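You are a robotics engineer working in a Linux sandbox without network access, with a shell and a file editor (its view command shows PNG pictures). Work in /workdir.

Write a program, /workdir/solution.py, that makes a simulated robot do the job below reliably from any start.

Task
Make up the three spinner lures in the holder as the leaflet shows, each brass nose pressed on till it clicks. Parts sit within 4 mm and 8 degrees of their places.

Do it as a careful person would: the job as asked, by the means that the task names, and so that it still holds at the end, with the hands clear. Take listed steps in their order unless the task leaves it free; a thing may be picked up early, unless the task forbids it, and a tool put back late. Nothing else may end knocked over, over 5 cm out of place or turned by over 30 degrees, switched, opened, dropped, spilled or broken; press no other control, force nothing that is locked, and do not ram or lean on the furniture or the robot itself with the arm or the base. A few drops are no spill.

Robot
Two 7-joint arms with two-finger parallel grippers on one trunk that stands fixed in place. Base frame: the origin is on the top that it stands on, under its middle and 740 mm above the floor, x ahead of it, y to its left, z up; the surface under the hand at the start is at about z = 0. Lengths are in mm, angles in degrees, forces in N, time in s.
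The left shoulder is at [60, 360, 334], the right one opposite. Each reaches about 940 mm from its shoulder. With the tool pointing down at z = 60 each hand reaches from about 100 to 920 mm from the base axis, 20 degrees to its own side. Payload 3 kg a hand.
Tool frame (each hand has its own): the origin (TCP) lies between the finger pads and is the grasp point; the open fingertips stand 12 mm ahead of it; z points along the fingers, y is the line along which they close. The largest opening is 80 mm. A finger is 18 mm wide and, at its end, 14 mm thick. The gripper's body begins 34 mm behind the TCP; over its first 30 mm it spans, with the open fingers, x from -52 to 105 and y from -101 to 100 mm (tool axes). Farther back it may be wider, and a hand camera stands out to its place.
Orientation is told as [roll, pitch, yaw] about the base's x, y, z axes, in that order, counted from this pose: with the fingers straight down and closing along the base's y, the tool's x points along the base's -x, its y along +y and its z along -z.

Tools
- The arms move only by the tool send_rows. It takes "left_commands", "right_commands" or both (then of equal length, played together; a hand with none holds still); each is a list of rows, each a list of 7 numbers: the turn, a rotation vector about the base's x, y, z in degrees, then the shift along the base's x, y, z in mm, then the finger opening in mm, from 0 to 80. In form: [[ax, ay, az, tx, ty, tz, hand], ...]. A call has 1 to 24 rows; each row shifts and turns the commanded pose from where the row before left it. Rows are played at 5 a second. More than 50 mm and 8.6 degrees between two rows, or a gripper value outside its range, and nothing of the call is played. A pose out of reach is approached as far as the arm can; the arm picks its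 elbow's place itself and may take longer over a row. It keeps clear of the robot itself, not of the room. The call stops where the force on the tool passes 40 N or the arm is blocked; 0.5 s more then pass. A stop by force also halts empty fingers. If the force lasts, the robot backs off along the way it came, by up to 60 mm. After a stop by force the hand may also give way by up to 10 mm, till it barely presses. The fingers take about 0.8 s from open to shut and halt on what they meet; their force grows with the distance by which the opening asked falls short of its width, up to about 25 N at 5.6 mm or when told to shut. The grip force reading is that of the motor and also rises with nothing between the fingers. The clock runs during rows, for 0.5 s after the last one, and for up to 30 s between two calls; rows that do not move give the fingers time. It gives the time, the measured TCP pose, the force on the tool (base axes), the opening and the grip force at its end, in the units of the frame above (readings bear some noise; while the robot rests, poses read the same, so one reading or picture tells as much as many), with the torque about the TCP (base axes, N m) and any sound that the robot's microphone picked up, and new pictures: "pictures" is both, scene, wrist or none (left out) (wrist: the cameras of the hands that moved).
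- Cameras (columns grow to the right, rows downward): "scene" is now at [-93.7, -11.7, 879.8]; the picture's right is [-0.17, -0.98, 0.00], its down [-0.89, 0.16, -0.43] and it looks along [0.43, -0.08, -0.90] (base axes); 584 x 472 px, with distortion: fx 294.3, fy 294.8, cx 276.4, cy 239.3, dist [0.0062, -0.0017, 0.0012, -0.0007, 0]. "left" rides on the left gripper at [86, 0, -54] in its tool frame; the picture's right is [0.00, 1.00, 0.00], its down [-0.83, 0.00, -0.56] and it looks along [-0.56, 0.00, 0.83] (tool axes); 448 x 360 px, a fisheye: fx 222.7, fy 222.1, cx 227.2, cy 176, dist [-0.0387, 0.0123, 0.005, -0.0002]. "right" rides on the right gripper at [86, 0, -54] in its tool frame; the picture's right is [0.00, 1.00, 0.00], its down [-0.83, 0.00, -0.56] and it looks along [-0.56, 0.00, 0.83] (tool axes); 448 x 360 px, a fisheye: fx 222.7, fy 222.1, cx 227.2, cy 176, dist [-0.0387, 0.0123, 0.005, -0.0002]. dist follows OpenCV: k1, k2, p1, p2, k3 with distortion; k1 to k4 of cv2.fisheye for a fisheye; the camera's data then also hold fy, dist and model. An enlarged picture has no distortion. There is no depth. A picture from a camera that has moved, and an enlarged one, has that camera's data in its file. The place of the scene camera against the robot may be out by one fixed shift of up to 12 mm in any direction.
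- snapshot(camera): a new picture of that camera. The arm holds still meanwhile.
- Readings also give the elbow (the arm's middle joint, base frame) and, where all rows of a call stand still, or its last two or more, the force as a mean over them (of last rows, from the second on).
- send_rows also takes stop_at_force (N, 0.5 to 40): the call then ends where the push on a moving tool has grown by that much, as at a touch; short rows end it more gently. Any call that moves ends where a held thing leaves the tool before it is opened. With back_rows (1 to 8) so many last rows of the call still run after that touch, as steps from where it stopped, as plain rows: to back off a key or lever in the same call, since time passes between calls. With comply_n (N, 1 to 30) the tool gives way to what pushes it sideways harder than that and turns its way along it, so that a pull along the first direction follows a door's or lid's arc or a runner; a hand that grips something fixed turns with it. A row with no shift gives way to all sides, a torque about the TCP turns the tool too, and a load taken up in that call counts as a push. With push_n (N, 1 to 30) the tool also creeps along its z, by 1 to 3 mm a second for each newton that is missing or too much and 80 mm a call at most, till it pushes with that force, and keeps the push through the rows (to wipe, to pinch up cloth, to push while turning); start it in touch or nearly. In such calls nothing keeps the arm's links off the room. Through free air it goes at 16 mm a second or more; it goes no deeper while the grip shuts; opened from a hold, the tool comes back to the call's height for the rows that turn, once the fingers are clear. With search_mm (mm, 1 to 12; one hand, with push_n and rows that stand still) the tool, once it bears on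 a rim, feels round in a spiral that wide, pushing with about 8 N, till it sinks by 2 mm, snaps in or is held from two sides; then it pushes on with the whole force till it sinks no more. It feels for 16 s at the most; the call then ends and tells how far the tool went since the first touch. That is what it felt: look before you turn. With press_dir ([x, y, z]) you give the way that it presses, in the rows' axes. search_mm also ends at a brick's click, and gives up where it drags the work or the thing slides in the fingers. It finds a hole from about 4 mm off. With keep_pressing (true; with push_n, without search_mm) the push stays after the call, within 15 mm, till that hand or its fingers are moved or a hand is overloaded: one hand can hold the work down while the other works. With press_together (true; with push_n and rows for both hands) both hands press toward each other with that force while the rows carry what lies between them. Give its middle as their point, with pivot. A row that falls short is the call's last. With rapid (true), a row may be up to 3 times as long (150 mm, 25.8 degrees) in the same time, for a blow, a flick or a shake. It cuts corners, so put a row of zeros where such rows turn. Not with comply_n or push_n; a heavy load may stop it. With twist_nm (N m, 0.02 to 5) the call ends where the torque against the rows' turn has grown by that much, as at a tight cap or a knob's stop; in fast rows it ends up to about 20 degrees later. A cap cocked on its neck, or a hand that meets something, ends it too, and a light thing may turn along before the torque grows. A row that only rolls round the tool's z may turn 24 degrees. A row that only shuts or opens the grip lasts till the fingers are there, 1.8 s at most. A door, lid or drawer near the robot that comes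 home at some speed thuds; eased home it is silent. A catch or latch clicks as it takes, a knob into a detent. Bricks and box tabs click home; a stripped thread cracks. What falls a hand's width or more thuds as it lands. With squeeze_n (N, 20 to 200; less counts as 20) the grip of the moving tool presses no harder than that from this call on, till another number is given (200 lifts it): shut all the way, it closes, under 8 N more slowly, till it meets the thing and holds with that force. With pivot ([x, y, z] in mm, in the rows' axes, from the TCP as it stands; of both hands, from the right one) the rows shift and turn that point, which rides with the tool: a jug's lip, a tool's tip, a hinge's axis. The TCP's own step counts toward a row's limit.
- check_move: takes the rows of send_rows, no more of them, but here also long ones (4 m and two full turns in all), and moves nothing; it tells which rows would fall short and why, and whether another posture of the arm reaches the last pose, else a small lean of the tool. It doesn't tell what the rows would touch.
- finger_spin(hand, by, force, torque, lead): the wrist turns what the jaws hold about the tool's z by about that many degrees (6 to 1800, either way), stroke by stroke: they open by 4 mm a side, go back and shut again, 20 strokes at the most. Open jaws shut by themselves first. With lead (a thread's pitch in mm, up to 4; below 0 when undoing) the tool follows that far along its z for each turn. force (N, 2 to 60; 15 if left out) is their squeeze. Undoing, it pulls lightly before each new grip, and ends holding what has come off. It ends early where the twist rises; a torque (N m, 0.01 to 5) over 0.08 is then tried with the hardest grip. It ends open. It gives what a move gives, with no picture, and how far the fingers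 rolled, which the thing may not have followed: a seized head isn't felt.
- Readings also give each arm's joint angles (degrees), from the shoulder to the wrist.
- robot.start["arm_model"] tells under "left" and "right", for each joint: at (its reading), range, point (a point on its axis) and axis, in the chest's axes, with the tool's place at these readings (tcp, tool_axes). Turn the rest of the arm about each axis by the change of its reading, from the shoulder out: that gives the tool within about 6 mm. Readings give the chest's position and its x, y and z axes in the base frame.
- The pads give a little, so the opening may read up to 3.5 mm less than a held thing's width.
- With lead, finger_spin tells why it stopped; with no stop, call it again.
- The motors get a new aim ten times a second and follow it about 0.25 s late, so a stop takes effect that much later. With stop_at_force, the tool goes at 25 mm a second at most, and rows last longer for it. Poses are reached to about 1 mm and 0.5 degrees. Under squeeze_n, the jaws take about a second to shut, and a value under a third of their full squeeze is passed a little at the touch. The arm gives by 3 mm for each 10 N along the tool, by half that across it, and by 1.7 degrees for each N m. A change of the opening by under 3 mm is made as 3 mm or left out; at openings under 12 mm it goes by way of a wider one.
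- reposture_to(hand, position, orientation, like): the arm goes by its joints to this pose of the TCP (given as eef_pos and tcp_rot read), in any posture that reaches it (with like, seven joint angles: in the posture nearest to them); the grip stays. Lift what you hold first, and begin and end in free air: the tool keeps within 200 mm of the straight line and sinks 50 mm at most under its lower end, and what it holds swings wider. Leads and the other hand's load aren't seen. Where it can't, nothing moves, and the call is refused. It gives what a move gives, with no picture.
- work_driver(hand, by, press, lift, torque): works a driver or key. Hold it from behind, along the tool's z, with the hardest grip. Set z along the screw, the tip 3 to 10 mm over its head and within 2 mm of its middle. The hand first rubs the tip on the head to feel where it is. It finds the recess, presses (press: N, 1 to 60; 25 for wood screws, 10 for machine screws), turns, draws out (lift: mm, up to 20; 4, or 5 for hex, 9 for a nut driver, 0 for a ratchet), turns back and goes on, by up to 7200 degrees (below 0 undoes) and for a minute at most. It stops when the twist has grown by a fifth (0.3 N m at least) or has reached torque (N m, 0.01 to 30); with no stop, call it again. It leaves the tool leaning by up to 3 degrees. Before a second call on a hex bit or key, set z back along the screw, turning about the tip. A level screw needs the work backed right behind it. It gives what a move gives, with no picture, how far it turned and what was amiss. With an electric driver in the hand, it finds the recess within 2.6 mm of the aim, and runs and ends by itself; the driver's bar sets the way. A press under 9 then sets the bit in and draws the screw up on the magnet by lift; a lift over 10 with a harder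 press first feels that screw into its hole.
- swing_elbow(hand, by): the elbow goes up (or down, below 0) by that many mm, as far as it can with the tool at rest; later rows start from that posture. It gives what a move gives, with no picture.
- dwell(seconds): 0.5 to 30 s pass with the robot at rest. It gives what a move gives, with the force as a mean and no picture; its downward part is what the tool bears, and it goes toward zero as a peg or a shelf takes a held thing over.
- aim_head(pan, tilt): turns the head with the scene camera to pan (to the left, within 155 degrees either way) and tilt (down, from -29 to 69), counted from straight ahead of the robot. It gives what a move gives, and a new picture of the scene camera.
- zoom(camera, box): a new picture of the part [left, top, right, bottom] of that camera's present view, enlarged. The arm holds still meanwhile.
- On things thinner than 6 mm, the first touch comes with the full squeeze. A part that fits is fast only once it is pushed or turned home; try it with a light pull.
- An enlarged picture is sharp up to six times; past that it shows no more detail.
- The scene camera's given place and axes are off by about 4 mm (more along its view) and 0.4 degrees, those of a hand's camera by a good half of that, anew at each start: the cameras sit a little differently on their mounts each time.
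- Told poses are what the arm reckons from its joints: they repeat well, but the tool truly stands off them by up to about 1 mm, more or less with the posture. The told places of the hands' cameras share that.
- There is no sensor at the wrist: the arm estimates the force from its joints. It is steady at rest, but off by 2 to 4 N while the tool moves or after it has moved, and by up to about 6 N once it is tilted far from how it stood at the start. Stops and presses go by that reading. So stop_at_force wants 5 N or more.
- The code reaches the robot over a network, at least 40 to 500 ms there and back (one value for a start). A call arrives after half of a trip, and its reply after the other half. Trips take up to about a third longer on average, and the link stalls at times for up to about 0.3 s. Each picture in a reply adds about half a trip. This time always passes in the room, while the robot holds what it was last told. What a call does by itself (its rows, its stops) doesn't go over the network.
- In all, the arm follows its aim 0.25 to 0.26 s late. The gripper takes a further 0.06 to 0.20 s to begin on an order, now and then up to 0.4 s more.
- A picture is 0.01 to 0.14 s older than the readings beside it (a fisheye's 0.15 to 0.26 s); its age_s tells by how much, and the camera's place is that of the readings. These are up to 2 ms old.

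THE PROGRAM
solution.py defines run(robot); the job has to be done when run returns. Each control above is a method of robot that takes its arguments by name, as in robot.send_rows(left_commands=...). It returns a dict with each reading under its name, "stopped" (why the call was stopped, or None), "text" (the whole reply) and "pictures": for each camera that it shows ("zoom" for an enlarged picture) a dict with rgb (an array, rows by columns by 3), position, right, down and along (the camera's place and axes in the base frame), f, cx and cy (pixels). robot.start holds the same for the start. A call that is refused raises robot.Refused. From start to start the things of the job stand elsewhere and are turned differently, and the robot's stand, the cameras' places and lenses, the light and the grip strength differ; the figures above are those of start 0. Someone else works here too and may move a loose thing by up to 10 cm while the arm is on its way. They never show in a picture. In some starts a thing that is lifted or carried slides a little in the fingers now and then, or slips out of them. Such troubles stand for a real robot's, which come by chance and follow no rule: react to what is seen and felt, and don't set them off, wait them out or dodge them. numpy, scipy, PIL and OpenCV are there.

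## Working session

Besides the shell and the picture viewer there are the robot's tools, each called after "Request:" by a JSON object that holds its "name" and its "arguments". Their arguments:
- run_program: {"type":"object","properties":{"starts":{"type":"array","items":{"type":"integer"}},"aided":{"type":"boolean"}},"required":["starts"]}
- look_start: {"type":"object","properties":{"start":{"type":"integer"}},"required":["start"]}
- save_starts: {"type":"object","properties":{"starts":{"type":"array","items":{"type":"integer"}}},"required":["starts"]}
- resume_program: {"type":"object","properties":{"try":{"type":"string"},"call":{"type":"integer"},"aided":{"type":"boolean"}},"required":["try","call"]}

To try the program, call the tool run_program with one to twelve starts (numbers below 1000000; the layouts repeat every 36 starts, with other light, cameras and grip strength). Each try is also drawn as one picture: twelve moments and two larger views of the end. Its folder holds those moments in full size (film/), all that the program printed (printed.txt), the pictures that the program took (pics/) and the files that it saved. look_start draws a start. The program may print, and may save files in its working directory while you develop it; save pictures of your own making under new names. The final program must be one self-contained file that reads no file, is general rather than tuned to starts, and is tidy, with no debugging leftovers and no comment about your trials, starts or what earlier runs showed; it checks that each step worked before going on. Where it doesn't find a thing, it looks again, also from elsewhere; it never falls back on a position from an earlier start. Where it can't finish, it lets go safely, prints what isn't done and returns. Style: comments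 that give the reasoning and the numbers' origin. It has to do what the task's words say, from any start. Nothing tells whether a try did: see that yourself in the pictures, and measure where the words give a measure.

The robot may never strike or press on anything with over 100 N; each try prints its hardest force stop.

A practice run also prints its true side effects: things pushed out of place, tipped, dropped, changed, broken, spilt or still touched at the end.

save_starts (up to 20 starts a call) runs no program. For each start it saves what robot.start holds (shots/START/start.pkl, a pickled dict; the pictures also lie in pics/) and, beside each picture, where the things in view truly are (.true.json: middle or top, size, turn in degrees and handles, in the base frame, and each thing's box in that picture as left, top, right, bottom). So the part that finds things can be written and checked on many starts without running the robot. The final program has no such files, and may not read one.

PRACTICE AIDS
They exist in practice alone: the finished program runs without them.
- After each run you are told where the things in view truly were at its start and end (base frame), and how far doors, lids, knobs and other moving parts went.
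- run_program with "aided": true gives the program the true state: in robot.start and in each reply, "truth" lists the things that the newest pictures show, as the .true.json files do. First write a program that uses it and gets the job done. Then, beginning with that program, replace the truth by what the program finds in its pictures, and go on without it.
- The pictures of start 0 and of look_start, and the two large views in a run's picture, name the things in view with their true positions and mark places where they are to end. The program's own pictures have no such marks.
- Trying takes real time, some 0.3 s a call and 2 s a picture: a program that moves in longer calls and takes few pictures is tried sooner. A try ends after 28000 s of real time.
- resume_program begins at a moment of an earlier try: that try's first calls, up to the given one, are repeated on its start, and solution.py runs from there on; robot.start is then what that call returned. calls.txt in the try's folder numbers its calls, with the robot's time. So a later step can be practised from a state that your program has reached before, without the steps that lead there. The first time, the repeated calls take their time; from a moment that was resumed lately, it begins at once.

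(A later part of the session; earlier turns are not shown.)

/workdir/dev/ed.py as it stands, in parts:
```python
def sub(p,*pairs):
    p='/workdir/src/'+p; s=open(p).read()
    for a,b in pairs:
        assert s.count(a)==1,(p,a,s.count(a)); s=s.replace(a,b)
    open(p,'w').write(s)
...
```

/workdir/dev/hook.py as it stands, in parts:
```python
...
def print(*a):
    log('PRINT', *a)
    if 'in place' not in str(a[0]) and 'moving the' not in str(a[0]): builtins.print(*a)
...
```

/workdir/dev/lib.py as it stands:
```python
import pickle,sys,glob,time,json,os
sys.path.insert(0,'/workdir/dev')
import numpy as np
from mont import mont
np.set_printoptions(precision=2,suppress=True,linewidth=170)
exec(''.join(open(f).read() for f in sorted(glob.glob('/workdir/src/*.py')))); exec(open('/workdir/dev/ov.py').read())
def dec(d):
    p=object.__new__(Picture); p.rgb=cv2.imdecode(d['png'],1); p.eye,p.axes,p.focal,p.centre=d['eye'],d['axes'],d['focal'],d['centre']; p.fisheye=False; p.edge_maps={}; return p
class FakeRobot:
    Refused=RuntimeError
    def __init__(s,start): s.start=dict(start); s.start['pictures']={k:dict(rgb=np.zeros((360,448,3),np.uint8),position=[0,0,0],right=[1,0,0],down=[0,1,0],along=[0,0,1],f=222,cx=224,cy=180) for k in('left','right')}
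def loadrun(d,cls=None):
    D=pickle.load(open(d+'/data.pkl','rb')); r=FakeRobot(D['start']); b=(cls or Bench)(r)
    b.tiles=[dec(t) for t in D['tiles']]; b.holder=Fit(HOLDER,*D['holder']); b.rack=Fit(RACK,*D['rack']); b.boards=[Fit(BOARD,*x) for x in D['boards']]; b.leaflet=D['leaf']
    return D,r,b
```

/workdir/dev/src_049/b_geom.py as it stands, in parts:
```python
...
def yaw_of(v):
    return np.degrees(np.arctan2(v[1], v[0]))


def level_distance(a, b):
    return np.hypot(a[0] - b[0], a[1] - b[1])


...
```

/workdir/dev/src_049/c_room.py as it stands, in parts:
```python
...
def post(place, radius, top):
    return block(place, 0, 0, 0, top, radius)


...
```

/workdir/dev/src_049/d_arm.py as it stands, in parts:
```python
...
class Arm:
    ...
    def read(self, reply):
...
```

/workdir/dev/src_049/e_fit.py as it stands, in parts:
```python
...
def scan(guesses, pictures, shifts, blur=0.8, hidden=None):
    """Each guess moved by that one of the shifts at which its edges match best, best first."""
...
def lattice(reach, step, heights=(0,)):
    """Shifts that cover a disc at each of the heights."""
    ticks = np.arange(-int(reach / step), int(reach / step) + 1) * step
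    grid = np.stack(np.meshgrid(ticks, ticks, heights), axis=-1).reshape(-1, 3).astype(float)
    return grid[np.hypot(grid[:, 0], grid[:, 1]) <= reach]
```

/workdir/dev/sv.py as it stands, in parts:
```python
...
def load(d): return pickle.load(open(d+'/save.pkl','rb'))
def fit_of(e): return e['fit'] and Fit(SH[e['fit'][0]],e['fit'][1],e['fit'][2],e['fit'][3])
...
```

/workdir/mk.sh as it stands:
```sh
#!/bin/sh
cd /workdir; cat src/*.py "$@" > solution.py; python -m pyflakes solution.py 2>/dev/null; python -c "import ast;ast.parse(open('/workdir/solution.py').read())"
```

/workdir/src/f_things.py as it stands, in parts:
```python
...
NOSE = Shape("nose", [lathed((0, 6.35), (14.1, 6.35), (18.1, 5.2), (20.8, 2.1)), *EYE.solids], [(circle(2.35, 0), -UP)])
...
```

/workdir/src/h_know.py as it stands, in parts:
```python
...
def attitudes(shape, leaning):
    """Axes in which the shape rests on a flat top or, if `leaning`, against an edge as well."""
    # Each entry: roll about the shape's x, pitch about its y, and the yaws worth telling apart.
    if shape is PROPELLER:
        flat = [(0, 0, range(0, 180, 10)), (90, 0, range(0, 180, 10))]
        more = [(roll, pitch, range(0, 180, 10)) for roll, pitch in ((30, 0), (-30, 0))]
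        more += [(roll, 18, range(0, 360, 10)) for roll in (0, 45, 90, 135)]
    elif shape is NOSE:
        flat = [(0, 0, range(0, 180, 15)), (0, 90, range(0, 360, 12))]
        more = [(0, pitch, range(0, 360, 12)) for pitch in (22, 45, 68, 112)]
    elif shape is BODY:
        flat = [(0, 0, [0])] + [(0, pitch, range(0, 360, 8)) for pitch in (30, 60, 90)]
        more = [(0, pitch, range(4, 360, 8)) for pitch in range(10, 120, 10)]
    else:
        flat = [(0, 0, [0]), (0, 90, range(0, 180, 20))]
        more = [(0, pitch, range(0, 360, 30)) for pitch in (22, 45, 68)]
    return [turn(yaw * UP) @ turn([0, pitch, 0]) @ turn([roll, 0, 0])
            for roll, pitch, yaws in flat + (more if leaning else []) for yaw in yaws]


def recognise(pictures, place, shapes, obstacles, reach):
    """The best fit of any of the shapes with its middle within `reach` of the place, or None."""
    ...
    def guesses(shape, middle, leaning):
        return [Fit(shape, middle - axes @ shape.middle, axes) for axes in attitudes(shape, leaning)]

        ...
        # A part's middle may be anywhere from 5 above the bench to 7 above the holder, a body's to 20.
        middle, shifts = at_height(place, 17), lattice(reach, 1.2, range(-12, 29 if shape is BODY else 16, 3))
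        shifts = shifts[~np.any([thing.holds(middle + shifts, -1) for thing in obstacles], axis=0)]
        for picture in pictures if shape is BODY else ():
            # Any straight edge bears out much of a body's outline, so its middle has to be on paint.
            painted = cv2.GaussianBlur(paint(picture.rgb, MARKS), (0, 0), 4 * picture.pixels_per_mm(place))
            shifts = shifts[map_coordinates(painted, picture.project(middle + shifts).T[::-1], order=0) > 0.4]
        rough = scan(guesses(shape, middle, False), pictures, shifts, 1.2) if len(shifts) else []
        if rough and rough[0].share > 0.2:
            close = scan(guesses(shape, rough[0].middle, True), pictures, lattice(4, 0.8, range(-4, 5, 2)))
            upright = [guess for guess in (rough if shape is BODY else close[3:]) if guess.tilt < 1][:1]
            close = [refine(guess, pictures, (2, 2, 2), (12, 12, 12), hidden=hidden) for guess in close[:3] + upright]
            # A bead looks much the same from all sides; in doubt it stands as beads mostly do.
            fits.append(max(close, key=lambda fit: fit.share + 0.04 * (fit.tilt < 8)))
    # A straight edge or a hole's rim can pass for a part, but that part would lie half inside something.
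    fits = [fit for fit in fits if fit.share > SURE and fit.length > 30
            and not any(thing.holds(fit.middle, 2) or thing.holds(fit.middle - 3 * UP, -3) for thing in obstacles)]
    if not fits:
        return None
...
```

```bash
cd /workdir; for n in $(ls runs | cut -c1-3 | uniq -c | awk '$1>=6{print $2}'); do for r in runs/${n}_*; do echo $r $(wc -l < $r/calls.txt) $(stat -c %y $r/solution.py | cut -c12-19) $(stat -c %y $r | cut -c12-19); done; done | tail -50; ls runs | cut -c1-3 | uniq -c | awk '{printf "%s:%s ",$2,$1}'; for r in runs/04[3-6]_*; do echo $r $(wc -l < $r/calls.txt) $(stat -c %y $r/solution.py | cut -c12-19) $(stat -c %y $r | cut -c12-19); done; ls runs/051_start21; sed -n 215,346p src/i_scout.py
```

```text
runs/017_start118 150 04:55:59 05:02:26
runs/018_start119 152 05:05:08 05:11:43
runs/018_start120 147 05:05:45 05:12:21
runs/018_start121 154 05:05:06 05:11:42
runs/018_start122 163 05:05:02 05:11:53
runs/018_start123 159 05:04:31 05:11:43
runs/018_start124 153 05:04:30 05:11:10
runs/018_start125 180 05:04:27 05:11:52
runs/018_start126 174 05:05:05 05:12:28
runs/018_start127 164 05:04:31 05:11:14
runs/022_start180 961 09:18:53 09:55:53
runs/022_start181 1277 09:19:16 10:10:04
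runs/022_start183 1027 09:19:13 09:59:06
runs/022_start187 983 09:18:54 10:03:28
runs/022_start188 880 09:18:54 09:51:59
runs/022_start194 821 09:18:54 09:49:52
runs/022_start197 974 09:19:16 09:55:05
runs/022_start199 1148 09:19:16 10:07:54
runs/026_start217 880 12:10:45 12:44:44
runs/026_start219 274 12:10:23 12:21:06
runs/026_start223 895 12:10:46 12:46:37
runs/026_start224 753 12:10:23 12:42:48
runs/026_start230 1058 12:10:22 12:59:01
runs/026_start271 854 12:10:22 12:49:42
runs/039_start324 1533 17:21:38 17:58:52
runs/039_start325 918 17:21:56 17:41:35
runs/039_start326 1041 17:21:55 17:45:10
runs/039_start327 926 17:21:39 17:43:25
runs/039_start328 855 17:21:39 17:41:30
runs/039_start329 869 17:21:39 17:42:37
runs/039_start330 804 17:21:56 17:38:28
runs/039_start331 980 17:21:56 17:45:15
runs/040_start332 921 18:02:31 18:26:46
runs/040_start333 1204 18:02:13 18:34:19
runs/040_start334 854 18:02:13 18:24:13
runs/040_start335 841 18:02:12 18:25:36
runs/040_start336 816 18:02:12 18:22:44
runs/040_start337 1701 18:01:54 18:43:19
runs/040_start338 950 18:01:56 18:26:42
runs/040_start339 887 18:01:56 18:24:24
runs/040_start340 833 18:02:32 18:24:01
runs/040_start341 901 18:01:55 18:25:17
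runs/044_start342 804 19:52:02 20:16:06
runs/044_start343 1018 19:52:19 20:26:13
runs/044_start360 265 19:52:01 20:13:25
runs/044_start361 901 19:52:19 20:22:30
runs/044_start362 1012 19:52:18 20:24:46
runs/044_start363 844 19:52:18 20:17:10
runs/044_start369 910 19:52:01 20:20:57
runs/044_start409 1701 19:52:01 21:04:55
002:1 003:1 004:2 005:1 006:1 007:1 008:1 009:1 010:5 011:1 012:1 013:1 014:1 015:2 016:2 017:9 018:9 019:1 020:1 021:4 022:8 023:1 024:1 025:4 026:6 027:1 028:1 029:1 030:1 031:1 032:4 033:3 034:3 035:3 036:4 037:4 038:1 039:8 040:10 041:1 042:1 043:1 044:8 045:1 046:5 047:5 048:5 049:2 050:5 051:1 runs/043_start373 105 19:48:32 19:50:46
runs/044_start342 804 19:52:02 20:16:06
runs/044_start343 1018 19:52:19 20:26:13
runs/044_start360 265 19:52:01 20:13:25
runs/044_start361 901 19:52:19 20:22:30
runs/044_start362 1012 19:52:18 20:24:46
runs/044_start363 844 19:52:18 20:17:10
runs/044_start369 910 19:52:01 20:20:57
runs/044_start409 1701 19:52:01 21:04:55
runs/045_start360 264 21:07:33 21:11:08
runs/046_start360 952 21:17:15 21:37:47
runs/046_start364 821 21:17:16 21:35:11
runs/046_start365 1287 21:17:16 21:47:33
runs/046_start366 809 21:17:15 21:34:20
runs/046_start409 1250 21:17:30 21:47:22
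calls.txt
film
film.png
log.txt
pics
printed.txt
save.pkl
solution.py
        self.clues.append(place)
        if shape is BODY:
            self.unsure.append(post(place, 100, HOLDER_TOP + 95))

    def lacking(self, shape):
        """The lures that still wait for such a part."""
        return [lure for lure in self.lures if shape not in lure.parts]

    def missing(self):
        return [shape for shape in SEAT if sum(part.shape is shape for part in self.parts) < len(self.lacking(shape))]

    def count_bodies(self):
        if BODY not in self.missing():
            self.unsure = []

    def take_stock(self):
        """Measure the bodies in the rack, then whatever stands out in the head camera's pictures."""
        rack = self.bench.rack
        slots = [rack.place + rack.axes @ [k * RACK_PITCH, 0, RACK_FLOOR] for k in (-1, 0, 1)]
        slots = [slot for slot in slots if all(level_distance(slot, part.place) > 12 for part in self.parts)]
        self.unsure += [post(slot, 25, WIRE_TIP) for slot in slots if BODY in self.missing()]
        for slot in slots:
            if BODY in self.missing():
                self.inspect(slot, [])
        self.follow(self.bench.pictures)

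    def follow_colours(self, pictures):
        """A body outside the rack is too large and too streaky for a blob, but its colour gives it away."""
        known = [part.colour for part in self.parts if part.shape is BODY]
        colours = [MARKS[lure.mark] for lure in self.lacking(BODY) if MARKS[lure.mark] not in known]
        others = [part for part in self.parts if part.shape is not BODY]
        for place in self.bench.patches(pictures, colours)[:3] if BODY in self.missing() else ():
            if BODY in self.missing() and all(level_distance(place, part.middle) > 12 for part in others):
                with suppress(Setback):
                    self.inspect(place, [BODY], reach=26)

    def follow(self, pictures, from_head=True):
        """Inspect the blobs in the pictures that no known part explains, until nothing is missing."""
        self.follow_colours(pictures)
        standing = [thing for fit in self.parts + self.placed() if fit.points[:, 2].max() > 45 for thing in footprints(fit)]
        leads = [(strength - 0.2 * sum(level_distance(place, blank) < 10 for blank in self.blanks), place)
                 for strength, place in self.bench.blobs(pictures, standing)]
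        # Blobs over 0.3 are parts, and are taken in one pass along the bench; weaker ones may be.
        for strength, place in sorted(leads, key=lambda lead: (-min(lead[0], 0.3), lead[1] @ self.bench.along)):
            if strength < 0 or self.missing() in ([], [BODY]):
                break
            if any(beside(thing, place) < 6 for part in self.parts for thing in footprints(part)):
                continue
            try:
                fit = self.inspect(place, [shape for shape in SEAT if shape is not BODY])
            except Setback:
                fit = None
            if fit is None:
                self.blanks.append(place)
            elif from_head:
                self.sightings.append((fit.middle, self.bench.uncorrected(place)))

    def survey(self):
        bench, rack = self.bench, self.bench.rack
        self.park()
        bench.photograph()
        bench.map()
        if np.abs(bench.rack.points - rack.points).max() > 6:
            # The rack has been moved, and with it all that stood in it.
            self.parts = [part for part in self.parts if beside(bench.outline(rack), part.place) > 0]
        self.take_stock()

    def sweep(self, places):
        """Search round the places with the hand cameras, which see what is hidden from the head."""
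        for place in places:
            if not self.missing():
                break
            with suppress(Setback):
                pose = self.go([pose for arm in self.arms for pose in
                                self.viewpoints(arm, at_height(place, 8), range(0, 360, 45), (-25, 0, 20, 40), (200,), 0)])
                self.follow([pose.arm.look(at_height(place, 8), 135)], from_head=False)

    def search_near(self):
        clues, self.clues = self.clues, []
        self.sweep(clues[::-1])

    def search_hiding_places(self):
        """Look round the mast and behind the holder and the rack, then on top of these two."""
        stands, side = (self.bench.holder, self.bench.rack), self.bench.side
        self.sweep([(58, 0), (0, -65 * side), (-50, 75 * side)])
        self.sweep([stand.place + y * stand.axes[:, 1] for stand in stands for y in (-33, 33)])
        for stand, x in itertools.product(stands, (-60, -20, 20, 60)):
            if self.missing():
                with suppress(Setback):
                    self.inspect(stand.place + stand.axes @ [x, 0, 26], self.missing(), reach=28)

    def search_everywhere(self):
        self.sweep([self.bench.spot(inward, along) for along in (400, 200, 600, 0, 800) for inward in (100, -100, 300)])

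    def search(self, wanting):
        """Look further and further afield for as long as wanting() holds."""
        for stage in (self.search_near, self.survey, self.search_hiding_places, self.search_everywhere):
            if wanting():
                stage()

    def retrieve(self):
        """Find what has just gone missing, before a hand meets it unawares."""
        if self.clues:
            self.search(self.missing)

    def choices(self, shape, lure):
        """The known parts of that shape that have the lure's colour, the one seen last first."""
        wanted = [PALETTE[shape][other.mark] for other in self.lacking(shape)]
        parts = [part for part in self.parts[::-1] if part.shape is shape]
        mismatch = np.reshape([part.mismatch[colour] for part in parts for colour in wanted], (len(parts), len(wanted)))
        colours = [part.colour for part in parts]
        if len(parts) >= len(wanted):
            # In a full set, the best sharing out is safer than one part's own best match.
            for row, column in zip(*linear_sum_assignment(mismatch)):
                colours[row] = wanted[column] if mismatch[row, column] < 20 else colours[row]
        return [part for part, colour in zip(parts, colours) if colour == PALETTE[shape][lure.mark]]

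    def find(self, shape, lure):
        """The part of that shape for the lure. It is searched for if need be."""
        def wanting():
            return not self.choices(shape, lure)

        for part in [part for part in self.parts if part.shape is shape and shape not in self.missing()]:
            if wanting():
                self.remeasure(part)  # its colour may have been misread
        self.search(lambda: self.unsure or wanting())
        self.unsure = []
        if wanting():
            raise Hopeless(f"the {PALETTE[shape][lure.mark]} {shape.name} is nowhere to be seen")
        return self.choices(shape, lure)[0]
```

```bash
cd /workdir; python3 dev/sv.py runs/051_start21 195 256 inspect 2>&1 | tail -12; sed -n 150,215p src/i_scout.py
```

```text
        self.bench.holder = Fit(HOLDER, at_height(pose, 0), turn(pose[2] * UP))
        return [picture.corrected(arm.camera_error) for picture in pictures]

    def correct_head(self):
        """Set the head camera right by what the hand cameras have measured, and map the bench anew."""
        places = [place for place, _ in self.sightings]
        sightings = [(index, self.bench.tiles[0], index, apparent) for index, (_, apparent) in enumerate(self.sightings)]
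        self.bench.camera_error, _ = camera_error(sightings, np.repeat([8, 0.4], 3), 1.2, lambda _: places, views=len(places))
        self.bench.map()

    def read_marks(self, pictures):
        """Each hole has a coloured mark below it, on the holder's front."""
        holder, mismatch = self.bench.holder, np.zeros((3, 3))
        holes = [holder.place + holder.axes @ [k * HOLE_PITCH, 0, HOLDER_TOP] for k in (-1, 0, 1)]
        front = -np.sign(holder.axes[:, 1] @ self.bench.inward) * holder.axes[:, 1]
        patch = 24 * front + np.array([[holder.axes @ [x, 0, z] for x in (-6, 0, 6)] for z in (-14, -12, -10)])
        for picture, (column, hole) in itertools.product(pictures, enumerate(holes)):
            colours, inside = picture.sample(hole + patch)
            if inside.all() and unit(picture.eye - hole - patch[1, 1]) @ front > 0.2:
                rgb, surroundings = (np.median(pixels, axis=(0, 1)) for pixels in (colours, picture.rgb))
                mismatch[:, column] += [tint_mismatch(rgb, surroundings, colour) for colour in MARKS]
        if not mismatch.all():
            raise Setback("the holder's marks are not to be seen")
        self.lures = [Lure(mark, holes[column]) for mark, column in zip(*linear_sum_assignment(mismatch))]

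    def inspect(self, place, shapes, subject=None, like=None, reach=14):
        """Look closely at a place, and list what is found within `reach` in place of `subject`.

        With no shapes given, the place is the foot of a standing body.
        """
        obstacles = self.obstacles(without=[subject])
        if shapes:
            # Only its wire tells which way round a body lies.
            pictures, pose = self.glance(place, reach + (60 if BODY in shapes else 22), subject, like)
            fit = recognise(pictures, place, shapes, obstacles, reach)
        else:
            pictures, pose = self.glance(place + 45 * UP, 55, subject, like)
            hidden = covered_by([self.bench.outline(self.bench.rack)], place)
            # The rack's holes are wide enough for a body to lean by 15 degrees.
            leans = [np.zeros(3)] + [lean * heading(yaw) for lean in (9, 14) for yaw in range(0, 360, 15)]
            guesses = [Fit(BODY, place, turn(lean)) for lean in leans] + [subject] * bool(subject)
            fit = find_standing(guesses, pictures, hidden, reach, sway=2)
            fit = fit and settled(fit)
        if fit is None:
            pose.arm.fruitless.append(pose.posture)  # so that a second look comes from elsewhere
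        self.parts = [part for part in self.parts if part is not subject
                      and not (fit and level_distance(part.middle, fit.middle) < 8)] + [fit] * bool(fit)
        self.count_bodies()
        return fit

    def remeasure(self, part, like=None):
        standing = part.shape is BODY and part.tilt < 20
        fit = self.inspect(*((part.place, []) if standing else (part.middle, [part.shape])), part, like)
        if fit is None and not standing:
            fit = self.inspect(part.middle, [part.shape])  # the first view may have left it half hidden
        if fit is None:
            self.clues.append(part.middle)
            if standing:
                self.unsure.append(post(part.place, 30, WIRE_TIP))
                self.survey()  # it may have gone with the rack
            raise Setback(f"the {part.shape.name} is no longer where it was")
        return fit

    def lose(self, shape, place):
        """Note that a part has got away at the place. A body may land upright, even on the holder."""
        self.clues.append(place)
```

```bash
cd /workdir; cat dev/sv.py; ls runs/051_start21/pics | grep zoom.png | tail -24 | tr '\n' ' '
```

```text
exec(open('/workdir/dev/lib.py').read())
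SH={s.name:s for s in (BODY,BIG_BEAD,SMALL_BEAD,PROPELLER,NOSE)}
def load(d): return pickle.load(open(d+'/save.pkl','rb'))
def fit_of(e): return e['fit'] and Fit(SH[e['fit'][0]],e['fit'][1],e['fit'][2],e['fit'][3])
if __name__=='__main__':
    S=load(sys.argv[1]); lo,hi=int(sys.argv[2]),int(sys.argv[3]); kinds=sys.argv[4].split(',') if len(sys.argv)>4 else None
    ims=[]
    for e in S:
        if lo<=e['n']<=hi and (not kinds or e['kind'] in kinds):
            for p in e['pics']:
                p=dec(p); f=fit_of(e); im=overlay(p,[f] if f else []); cv2.putText(im,'%d %s'%(e['n'],e['kind']),(4,18),0,.6,(0,255,255),2); ims.append(im)
    mont(ims[:20],'/workdir/v/m.png',5 if len(ims)>8 else 4,.7 if len(ims)>8 else .85)
245_zoom.png 250_zoom.png 254_zoom.png 256_zoom.png 259_zoom.png 262_zoom.png 265_zoom.png 267_zoom.png 272_zoom.png 273_zoom.png 274_zoom.png 275_zoom.png 276_zoom.png 277_zoom.png 278_zoom.png 279_zoom.png 280_zoom.png 281_zoom.png 285_zoom.png 287_zoom.png 293_zoom.png 295_zoom.png 314_zoom.png 317_zoom.png 
```

View /workdir/v/m.png

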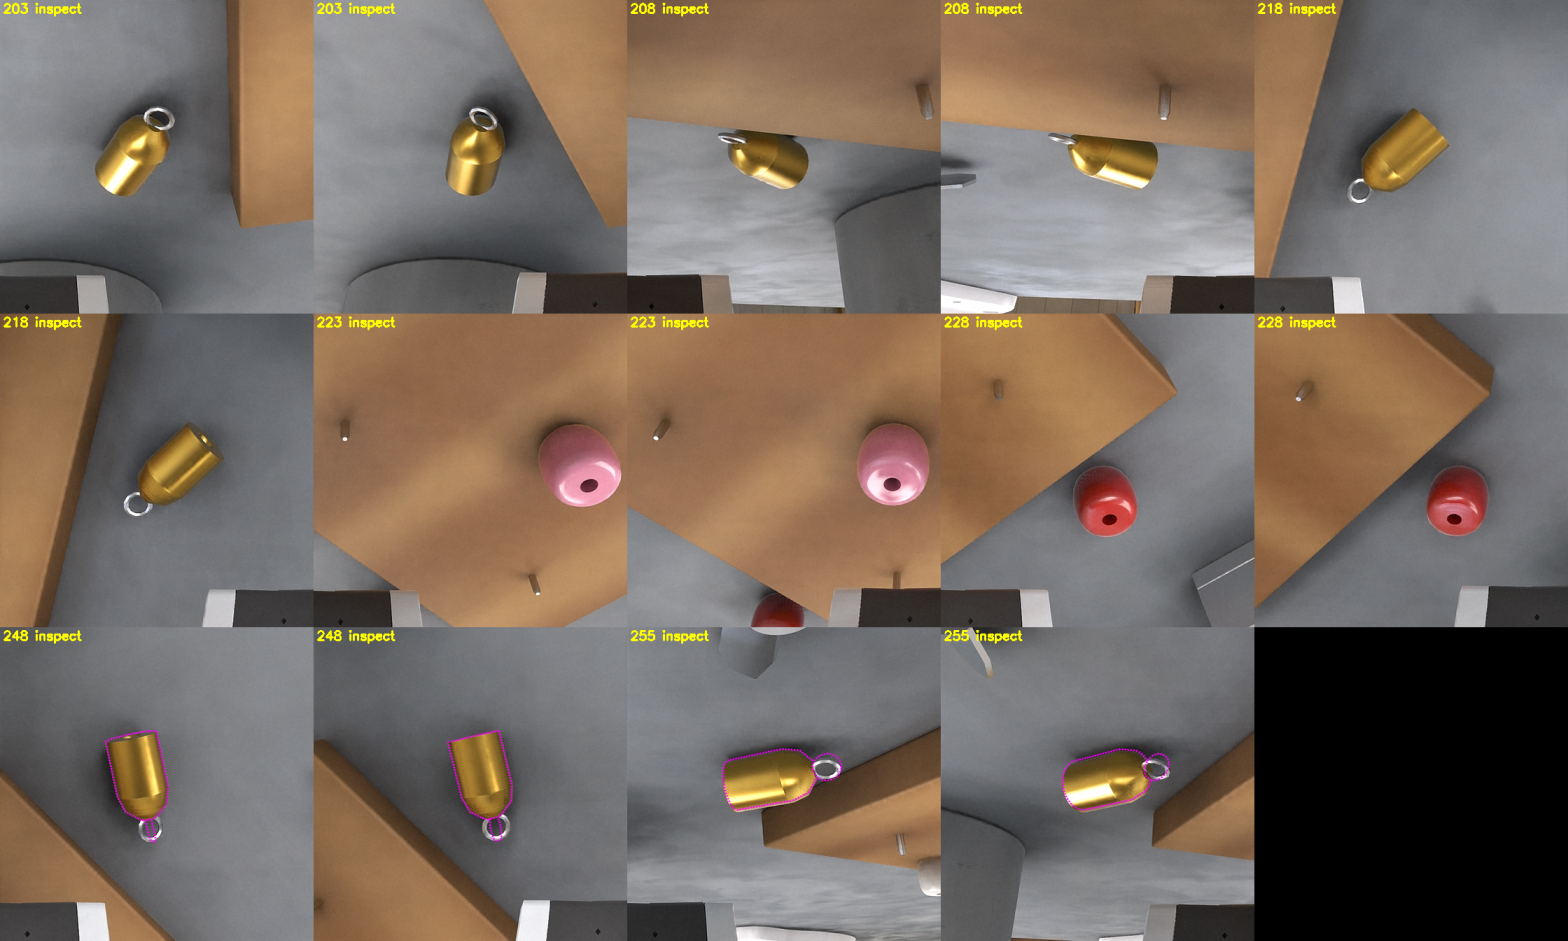

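```bash
cd /workdir; cat > /tmp/e2.py <<'E'
exec(open('/workdir/dev/ed.py').read())
sub('h_know.py',("""        more = [(0, pitch, range(0, 360, 12)) for pitch in (22, 45, 68, 112)]
""","""        more = [(0, pitch, range(0, 360, 12)) for pitch in (22, 45, 68, 112)]
        more += [(90, pitch, range(0, 360, 12)) for pitch in (-45, 0, 45)]  # rolled onto another of its flats
"""))
E
cp src/h_know.py /tmp/h_old.py; python3 /tmp/e2.py; cat > dev/t_spin.py <<'E'
import sys; a=sys.argv[1:]; sys.argv=sys.argv[:1]
exec(open('/workdir/dev/sv.py').read().split("if __name__")[0])
new=attitudes; g=dict(globals()); exec(open('/tmp/h_old.py').read(),g); old=g['attitudes']
far=[post((2000,2000),1,1)]
def d(f): return 'None' if f is None else '%s %.2f mid %s tilt %.0f bore %.0f eye %.2f'%(f.shape.name,f.share,f.middle,f.tilt,yaw_of(f.axes[:,2]) if f.tilt>5 else yaw_of(f.axes[:,0]),abs(f.axes[2,0]))
for run in a:
    for e in load(run):
        if e['kind']!='inspect': continue
        f=fit_of(e)
        if f and f.shape is NOSE: X=f.middle
        elif '051' in run and e['n'] in (203,208,218): X=np.array([116.85,36.94,6.35])
        else: continue
        pics=[dec(p) for p in e['pics']]; out=[]
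        for fn in (old,new):
            attitudes=fn; t=time.process_time(); out.append(d(recognise(pics,X,[NOSE],far,14))+' %.1fs'%(time.process_time()-t))
        print(run[-12:],e['n'],' | '.join(out),flush=True)
E
export OMP_NUM_THREADS=1 OPENBLAS_NUM_THREADS=1; (timeout 70 python3 dev/t_spin.py runs/049_start372 runs/049_start377 > /tmp/o2.txt 2>&1 &); timeout 70 python3 dev/t_spin.py runs/051_start21 runs/048_start368; cat /tmp/o2.txt
```

```text
/051_start21 87 nose 0.84 mid [118.94  26.64   6.35] tilt 90 bore 13 eye 1.00 0.9s | nose 0.84 mid [118.94  26.64   6.35] tilt 90 bore 13 eye 1.00 0.9s
/051_start21 93 nose 0.89 mid [276.25 -76.39   6.35] tilt 90 bore 147 eye 1.00 0.8s | nose 0.89 mid [276.25 -76.39   6.35] tilt 90 bore 147 eye 1.00 1.0s
/051_start21 115 nose 0.86 mid [519.13 223.     6.35] tilt 90 bore -118 eye 1.00 0.9s | nose 0.86 mid [519.13 223.     6.35] tilt 90 bore -118 eye 1.00 1.0s
/051_start21 188 nose 0.75 mid [119.01  26.77   6.35] tilt 90 bore 13 eye 1.00 0.8s | nose 0.75 mid [119.01  26.77   6.35] tilt 90 bore 13 eye 1.00 1.0s
/051_start21 203 None 0.8s | nose 0.56 mid [110.98  37.75   6.35] tilt 90 bore -166 eye 0.00 1.3s
/051_start21 208 None 0.9s | None 1.2s
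/051_start21 218 nose 0.74 mid [116.15  38.85   6.34] tilt 90 bore 12 eye 0.99 1.0s | nose 0.81 mid [116.13  38.92   6.33] tilt 90 bore 13 eye 0.72 1.5s
/051_start21 248 nose 0.73 mid [115.88  38.73   6.35] tilt 90 bore 13 eye 1.00 1.1s | nose 0.83 mid [115.98  38.7    6.35] tilt 90 bore 12 eye 0.65 1.0s
/051_start21 255 nose 0.71 mid [116.38  39.45   6.34] tilt 90 bore 13 eye 1.00 1.0s | nose 0.76 mid [116.37  39.41   6.35] tilt 90 bore 13 eye 0.03 1.2s
/051_start21 275 nose 0.83 mid [184.57   7.19  22.4 ] tilt 0 bore 17 eye 0.00 1.0s | nose 0.83 mid [184.57   7.19  22.4 ] tilt 0 bore 17 eye 0.00 1.3s
048_start368 82 nose 0.81 mid [232.8  126.93   6.35] tilt 90 bore -91 eye 1.00 1.0s | nose 0.81 mid [232.8  126.7    6.35] tilt 90 bore -91 eye 1.00 1.4s
048_start368 94 nose 0.86 mid [373.72 188.2    6.35] tilt 90 bore -169 eye 1.00 1.3s | nose 0.86 mid [373.72 188.2    6.35] tilt 90 bore -169 eye 1.00 1.6s
048_start368 110 nose 0.87 mid [502.28 128.93   6.34] tilt 90 bore 65 eye 1.00 0.8s | nose 0.87 mid [502.28 128.93   6.34] tilt 90 bore 65 eye 1.00 1.3s
048_start368 162 nose 0.65 mid [373.53 188.91   6.35] tilt 90 bore -169 eye 1.00 1.1s | nose 0.65 mid [373.53 188.91   6.35] tilt 90 bore -169 eye 1.00 1.0s
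048_start368 182 nose 0.71 mid [220.97  33.98  18.35] tilt 90 bore -43 eye 0.98 0.8s | nose 0.72 mid [221.02  33.8   18.34] tilt 90 bore -44 eye 0.84 1.0s
048_start368 676 nose 0.64 mid [220.8   33.93  18.34] tilt 90 bore -44 eye 1.00 1.0s | nose 0.68 mid [220.76  33.91  18.35] tilt 90 bore -44 eye 0.75 1.2s
048_start368 696 nose 0.85 mid [224.62  31.72  22.4 ] tilt 0 bore 5 eye 0.00 0.9s | nose 0.85 mid [224.62  31.72  22.4 ] tilt 0 bore 5 eye 0.00 1.4s
048_start368 743 nose 0.82 mid [501.9  128.96   6.35] tilt 90 bore 64 eye 1.00 0.9s | nose 0.82 mid [501.9  128.96   6.35] tilt 90 bore 64 eye 1.00 1.1s
048_start368 769 nose 0.82 mid [214.52  41.84  22.4 ] tilt 0 bore 177 eye 0.00 0.9s | nose 0.82 mid [214.52  41.84  22.4 ] tilt 0 bore 177 eye 0.00 1.1s
048_start368 811 nose 0.63 mid [232.84 126.7    6.35] tilt 90 bore -91 eye 1.00 0.9s | nose 0.60 mid [232.82 126.66   6.34] tilt 90 bore -91 eye 0.68 1.3s
048_start368 839 nose 0.83 mid [215.4   42.04  22.4 ] tilt 0 bore 12 eye 0.00 1.1s | nose 0.83 mid [215.4   42.04  22.4 ] tilt 0 bore 12 eye 0.00 1.3s
049_start372 91 nose 0.87 mid [216.94 160.37   6.35] tilt 90 bore -60 eye 1.00 1.2s | nose 0.87 mid [216.94 160.37   6.35] tilt 90 bore -60 eye 1.00 1.4s
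049_start372 108 nose 0.83 mid [476.74 253.46   6.34] tilt 90 bore 26 eye 1.00 0.9s | nose 0.83 mid [476.72 253.29   6.34] tilt 90 bore 25 eye 1.00 1.0s
049_start372 185 nose 0.75 mid [203.76 -41.65  18.34] tilt 90 bore 5 eye 0.98 0.8s | nose 0.75 mid [203.78 -41.68  18.33] tilt 90 bore 5 eye 0.69 1.0s
049_start372 197 nose 0.82 mid [217.21 160.35   6.35] tilt 90 bore -60 eye 1.00 0.8s | nose 0.82 mid [217.21 160.35   6.35] tilt 90 bore -60 eye 1.00 1.0s
049_start372 215 nose 0.79 mid [163.44 140.85  10.4 ] tilt 0 bore 33 eye 0.00 0.9s | nose 0.79 mid [163.44 140.85  10.4 ] tilt 0 bore 33 eye 0.00 1.2s
049_start372 691 nose 0.81 mid [163.59 141.22  10.4 ] tilt 0 bore 35 eye 0.00 0.8s | nose 0.81 mid [163.59 141.22  10.4 ] tilt 0 bore 35 eye 0.00 1.0s
049_start372 733 nose 0.75 mid [204.08 -41.99  18.34] tilt 90 bore 4 eye 0.97 0.9s | nose 0.75 mid [204.08 -41.99  18.34] tilt 90 bore 4 eye 0.97 1.0s
049_start372 751 nose 0.86 mid [235.36   2.03  22.4 ] tilt 0 bore 21 eye 0.00 0.9s | nose 0.86 mid [235.36   2.03  22.4 ] tilt 0 bore 21 eye 0.00 1.0s
049_start372 795 nose 0.80 mid [476.04 253.78   6.35] tilt 90 bore 26 eye 1.00 0.8s | nose 0.80 mid [476.04 253.78   6.35] tilt 90 bore 26 eye 1.00 1.0s
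049_start372 821 nose 0.74 mid [214.43  22.7   22.4 ] tilt 0 bore 44 eye 0.00 0.8s | nose 0.74 mid [214.43  22.7   22.4 ] tilt 0 bore 44 eye 0.00 1.0s
049_start377 88 nose 0.85 mid [ 220.75 -145.2     6.35] tilt 90 bore -123 eye 1.00 0.9s | nose 0.85 mid [ 220.75 -145.2     6.35] tilt 90 bore -123 eye 1.00 1.0s
049_start377 116 nose 0.87 mid [ 473.3  -247.78    6.35] tilt 90 bore -90 eye 1.00 0.9s | nose 0.81 mid [ 473.28 -247.82    6.33] tilt 90 bore -90 eye 0.70 1.0s
049_start377 131 nose 0.82 mid [ 443.15 -392.61    6.35] tilt 90 bore -14 eye 1.00 0.9s | nose 0.82 mid [ 443.15 -392.61    6.35] tilt 90 bore -14 eye 1.00 1.0s
049_start377 157 nose 0.84 mid [ 220.39 -145.07    6.35] tilt 90 bore -124 eye 0.99 1.0s | nose 0.84 mid [ 220.39 -145.07    6.35] tilt 90 bore -124 eye 0.99 1.0s
049_start377 180 nose 0.80 mid [ 162.02 -139.48   10.4 ] tilt 0 bore 155 eye 0.00 0.9s | nose 0.80 mid [ 162.02 -139.48   10.4 ] tilt 0 bore 155 eye 0.00 1.1s
049_start377 213 nose 0.82 mid [ 473.96 -248.03    6.35] tilt 90 bore -90 eye 1.00 0.9s | nose 0.81 mid [ 473.81 -247.75    6.35] tilt 90 bore -90 eye 1.00 1.0s
049_start377 233 nose 0.83 mid [ 565.02 -374.18   22.4 ] tilt 0 bore 155 eye 0.00 0.9s | nose 0.83 mid [ 565.02 -374.18   22.4 ] tilt 0 bore 155 eye 0.00 1.1s
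049_start377 739 nose 0.84 mid [ 564.83 -374.32   22.4 ] tilt 0 bore 153 eye 0.00 0.9s | nose 0.84 mid [ 564.83 -374.32   22.4 ] tilt 0 bore 153 eye 0.00 1.0s
049_start377 781 nose 0.88 mid [ 161.82 -139.32   10.4 ] tilt 0 bore 155 eye 0.00 0.8s | nose 0.88 mid [ 161.82 -139.32   10.4 ] tilt 0 bore 155 eye 0.00 1.0s
049_start377 825 nose 0.81 mid [ 443.62 -392.59    6.35] tilt 90 bore -15 eye 1.00 0.9s | nose 0.81 mid [ 443.62 -392.59    6.35] tilt 90 bore -15 eye 1.00 1.1s
049_start377 845 nose 0.81 mid [190.13 -64.68   6.33] tilt 90 bore 31 eye 0.97 0.9s | nose 0.81 mid [190.13 -64.68   6.33] tilt 90 bore 31 eye 0.97 1.1s
049_start377 866 nose 0.82 mid [ 424.45 -427.92   10.4 ] tilt 0 bore 110 eye 0.00 0.9s | nose 0.82 mid [ 424.45 -427.92   10.4 ] tilt 0 bore 110 eye 0.00 1.1s
```

```bash
cd /workdir; cat > /tmp/e3.py <<'E'
exec(open('/workdir/dev/ed.py').read())
sub('h_know.py',("""        flat = [(0, 0, range(0, 180, 15)), (0, 90, range(0, 360, 12))]
""","""        # It lies with its eye on edge or, once it has rolled, flat.
        flat = [(0, 0, range(0, 180, 15)), (0, 90, range(0, 360, 12)), (90, 0, range(0, 360, 12))]
"""),("""        more += [(90, pitch, range(0, 360, 12)) for pitch in (-45, 0, 45)]  # rolled onto another of its flats
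""",""))
E
python3 /tmp/e3.py; export OMP_NUM_THREADS=1 OPENBLAS_NUM_THREADS=1; (timeout 70 python3 dev/t_spin.py runs/049_start372 runs/049_start377 > /tmp/o2.txt 2>&1 &); timeout 70 python3 dev/t_spin.py runs/051_start21 runs/048_start368 > /tmp/o1.txt; sleep 2; cat /tmp/o1.txt /tmp/o2.txt | python3 -c "
import sys,re
n=0
for l in sys.stdin:
    a,b=l.split(' | '); a2=re.sub(r' [\d.]+s$','',a.split(' ',2)[2]); b2=re.sub(r' [\d.]+s$','',b.strip()); n+=1
    if a2!=b2: print(l,end='')
print(n)"
```

```text
/051_start21 203 None 0.8s | nose 0.81 mid [115.63  38.94   6.35] tilt 90 bore 13 eye 0.17 1.3s
/051_start21 208 None 1.2s | nose 0.62 mid [115.07  39.51   6.34] tilt 90 bore 15 eye 0.23 1.5s
/051_start21 218 nose 0.74 mid [116.15  38.85   6.34] tilt 90 bore 12 eye 0.99 1.2s | nose 0.79 mid [116.12  38.9    6.35] tilt 90 bore 13 eye 0.04 1.2s
/051_start21 248 nose 0.73 mid [115.88  38.73   6.35] tilt 90 bore 13 eye 1.00 0.8s | nose 0.83 mid [115.91  38.72   6.35] tilt 90 bore 13 eye 0.04 1.0s
/051_start21 255 nose 0.71 mid [116.38  39.45   6.34] tilt 90 bore 13 eye 1.00 1.0s | nose 0.77 mid [116.59  40.07   6.35] tilt 90 bore 15 eye 0.04 1.0s
048_start368 182 nose 0.71 mid [220.97  33.98  18.35] tilt 90 bore -43 eye 0.98 0.9s | nose 0.69 mid [220.89  33.88  18.33] tilt 90 bore -45 eye 0.99 1.1s
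048_start368 676 nose 0.64 mid [220.8   33.93  18.34] tilt 90 bore -44 eye 1.00 0.9s | nose 0.58 mid [216.69  37.92  18.35] tilt 90 bore 136 eye 0.00 0.9s
049_start377 116 nose 0.87 mid [ 473.3  -247.78    6.35] tilt 90 bore -90 eye 1.00 0.9s | nose 0.86 mid [ 473.21 -247.94    6.34] tilt 90 bore -90 eye 1.00 1.2s
40
```

```bash
cd /workdir; cat > /tmp/e4.py <<'E'
exec(open('/workdir/dev/ed.py').read())
sub('h_know.py',("""        if rough and rough[0].share > 0.2:
            close = scan(guesses(shape, rough[0].middle, True), pictures, lattice(4, 0.8, range(-4, 5, 2)))
""","""        # At a rough look a nose may fit as well end for end, which puts its middle some 6 mm away.
        rivals = [guess for guess in rough[:8] if shape is NOSE and level_distance(guess.middle, rough[0].middle) > 3]
        for start in [guess for guess in rough[:1] + rivals[:1] if guess.share > 0.2]:
            close = scan(guesses(shape, start.middle, True), pictures, lattice(4, 0.8, range(-4, 5, 2)))
"""))
E
python3 /tmp/e4.py; sed -i "s/^new=attitudes;.*/newr=recognise; g=dict(globals()); exec(open('\/tmp\/h_old.py').read(),g); old,new=g['recognise'],newr/; s/attitudes=fn; t=time.process_time(); out.append(d(recognise(/t=time.process_time(); out.append(d(fn(/" dev/t_spin.py; export OMP_NUM_THREADS=1 OPENBLAS_NUM_THREADS=1; timeout 80 python3 dev/t_spin.py runs/049_start372 runs/049_start377 > /tmp/o2.txt 2>&1 & timeout 80 python3 dev/t_spin.py runs/051_start21 runs/048_start368 > /tmp/o1.txt; wait; cat /tmp/o1.txt /tmp/o2.txt | python3 -c "
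import sys,re
n=0
for l in sys.stdin:
    a,b=l.split(' | '); a2=re.sub(r' [\d.]+s$','',a.split(' ',2)[2]); b2=re.sub(r' [\d.]+s$','',b.strip()); n+=1
    if a2!=b2: print(l,end='')
print(n)"
```

```text
/051_start21 203 None 0.9s | nose 0.81 mid [115.63  38.94   6.35] tilt 90 bore 13 eye 0.17 1.5s
/051_start21 208 None 0.8s | nose 0.62 mid [114.99  39.59   6.34] tilt 90 bore 16 eye 0.23 1.8s
/051_start21 218 nose 0.74 mid [116.15  38.85   6.34] tilt 90 bore 12 eye 0.99 1.0s | nose 0.79 mid [116.12  38.9    6.35] tilt 90 bore 13 eye 0.04 1.4s
/051_start21 248 nose 0.73 mid [115.88  38.73   6.35] tilt 90 bore 13 eye 1.00 1.2s | nose 0.83 mid [115.91  38.72   6.35] tilt 90 bore 13 eye 0.04 1.2s
/051_start21 255 nose 0.71 mid [116.38  39.45   6.34] tilt 90 bore 13 eye 1.00 1.0s | nose 0.77 mid [116.59  40.07   6.35] tilt 90 bore 15 eye 0.04 1.7s
048_start368 94 nose 0.86 mid [373.72 188.2    6.35] tilt 90 bore -169 eye 1.00 1.1s | nose 0.86 mid [373.86 187.93   6.35] tilt 90 bore -170 eye 1.00 2.1s
048_start368 182 nose 0.71 mid [220.97  33.98  18.35] tilt 90 bore -43 eye 0.98 1.1s | nose 0.69 mid [220.89  33.88  18.33] tilt 90 bore -45 eye 0.99 2.1s
049_start372 197 nose 0.82 mid [217.21 160.35   6.35] tilt 90 bore -60 eye 1.00 0.8s | nose 0.83 mid [217.13 160.39   6.35] tilt 90 bore -60 eye 1.00 2.0s
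049_start377 157 nose 0.84 mid [ 220.39 -145.07    6.35] tilt 90 bore -124 eye 0.99 0.9s | nose 0.84 mid [ 220.82 -145.37    6.35] tilt 90 bore -125 eye 0.99 1.6s
43
```

```bash
cd /workdir; ./mk.sh; cp solution.py dev/final_052.py; diff dev/final_050.py solution.py; tail -8 solution.py; export OMP_NUM_THREADS=1 OPENBLAS_NUM_THREADS=1; python3 -c "import solution; print('ok')"
```

```text
1079c1079,1080
<         flat = [(0, 0, range(0, 180, 15)), (0, 90, range(0, 360, 12))]
---
>         # It lies with its eye on edge or, once it has rolled, flat.
>         flat = [(0, 0, range(0, 180, 15)), (0, 90, range(0, 360, 12)), (90, 0, range(0, 360, 12))]
1108,1109c1109,1112
<         if rough and rough[0].share > 0.2:
<             close = scan(guesses(shape, rough[0].middle, True), pictures, lattice(4, 0.8, range(-4, 5, 2)))
---
>         # At a rough look a nose may fit as well end for end, which puts its middle some 6 mm away.
>         rivals = [guess for guess in rough[:8] if shape is NOSE and level_distance(guess.middle, rough[0].middle) > 3]
>         for start in [guess for guess in rough[:1] + rivals[:1] if guess.share > 0.2]:
>             close = scan(guesses(shape, start.middle, True), pictures, lattice(4, 0.8, range(-4, 5, 2)))
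1860a1864,1865
>     # The fingertips bear on it with their flat end or, where the hand has to lean away, with a long edge.
>     stances = [*itertools.product((0, 90, 180, 270), (0, -5, 5), [0]), *itertools.product((90, 270), [0], (-24, -12, 12, 24, 36))]
1866,1867c1871,1874
<         # The fingertips' end measures 18 by 28. The part falls behind under it by as much as it moves.
<         for (side, half), aside in itertools.product(((0, 9), (90, 14), (180, 9), (270, 14)), (0, -5, 5)):
---
>         for side, aside, tilt in stances:
>             # The fingertips' end measures 18 by 28. The part falls behind under it by as much as it moves.
>             axes, half = tool_axes(yaw_of(way) + side, tilt), 14 if side % 180 else 9
>             toe = axes @ [-9 * np.sign(tilt), 0, 12]
1871,1872c1878,1879
<                     moves.append((0, crown + (half - behind) * way + aside * bore + 11 * UP, tool_axes(yaw_of(way) + side),
<                                   LIFT, 35 + 80 / (gains[last] - gains[0]) + abs(aside)))
---
>                     moves.append((0, crown + (half - behind) * way + aside * bore - UP - toe, axes,
>                                   LIFT, 35 + 80 / (gains[last] - gains[0]) + abs(aside) + abs(tilt)))
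def run(robot):
    job = Job(robot)
    job.do()
    job.finish()
    for lure in job.scout.lures:
        print(f"The {MARKS[lure.mark]} lure is " + (f"not done: {lure.trouble}." if lure.trouble else "done."))
    if not job.scout.lures:
        print("No lure is done: the holder could not be measured.")
ok
```

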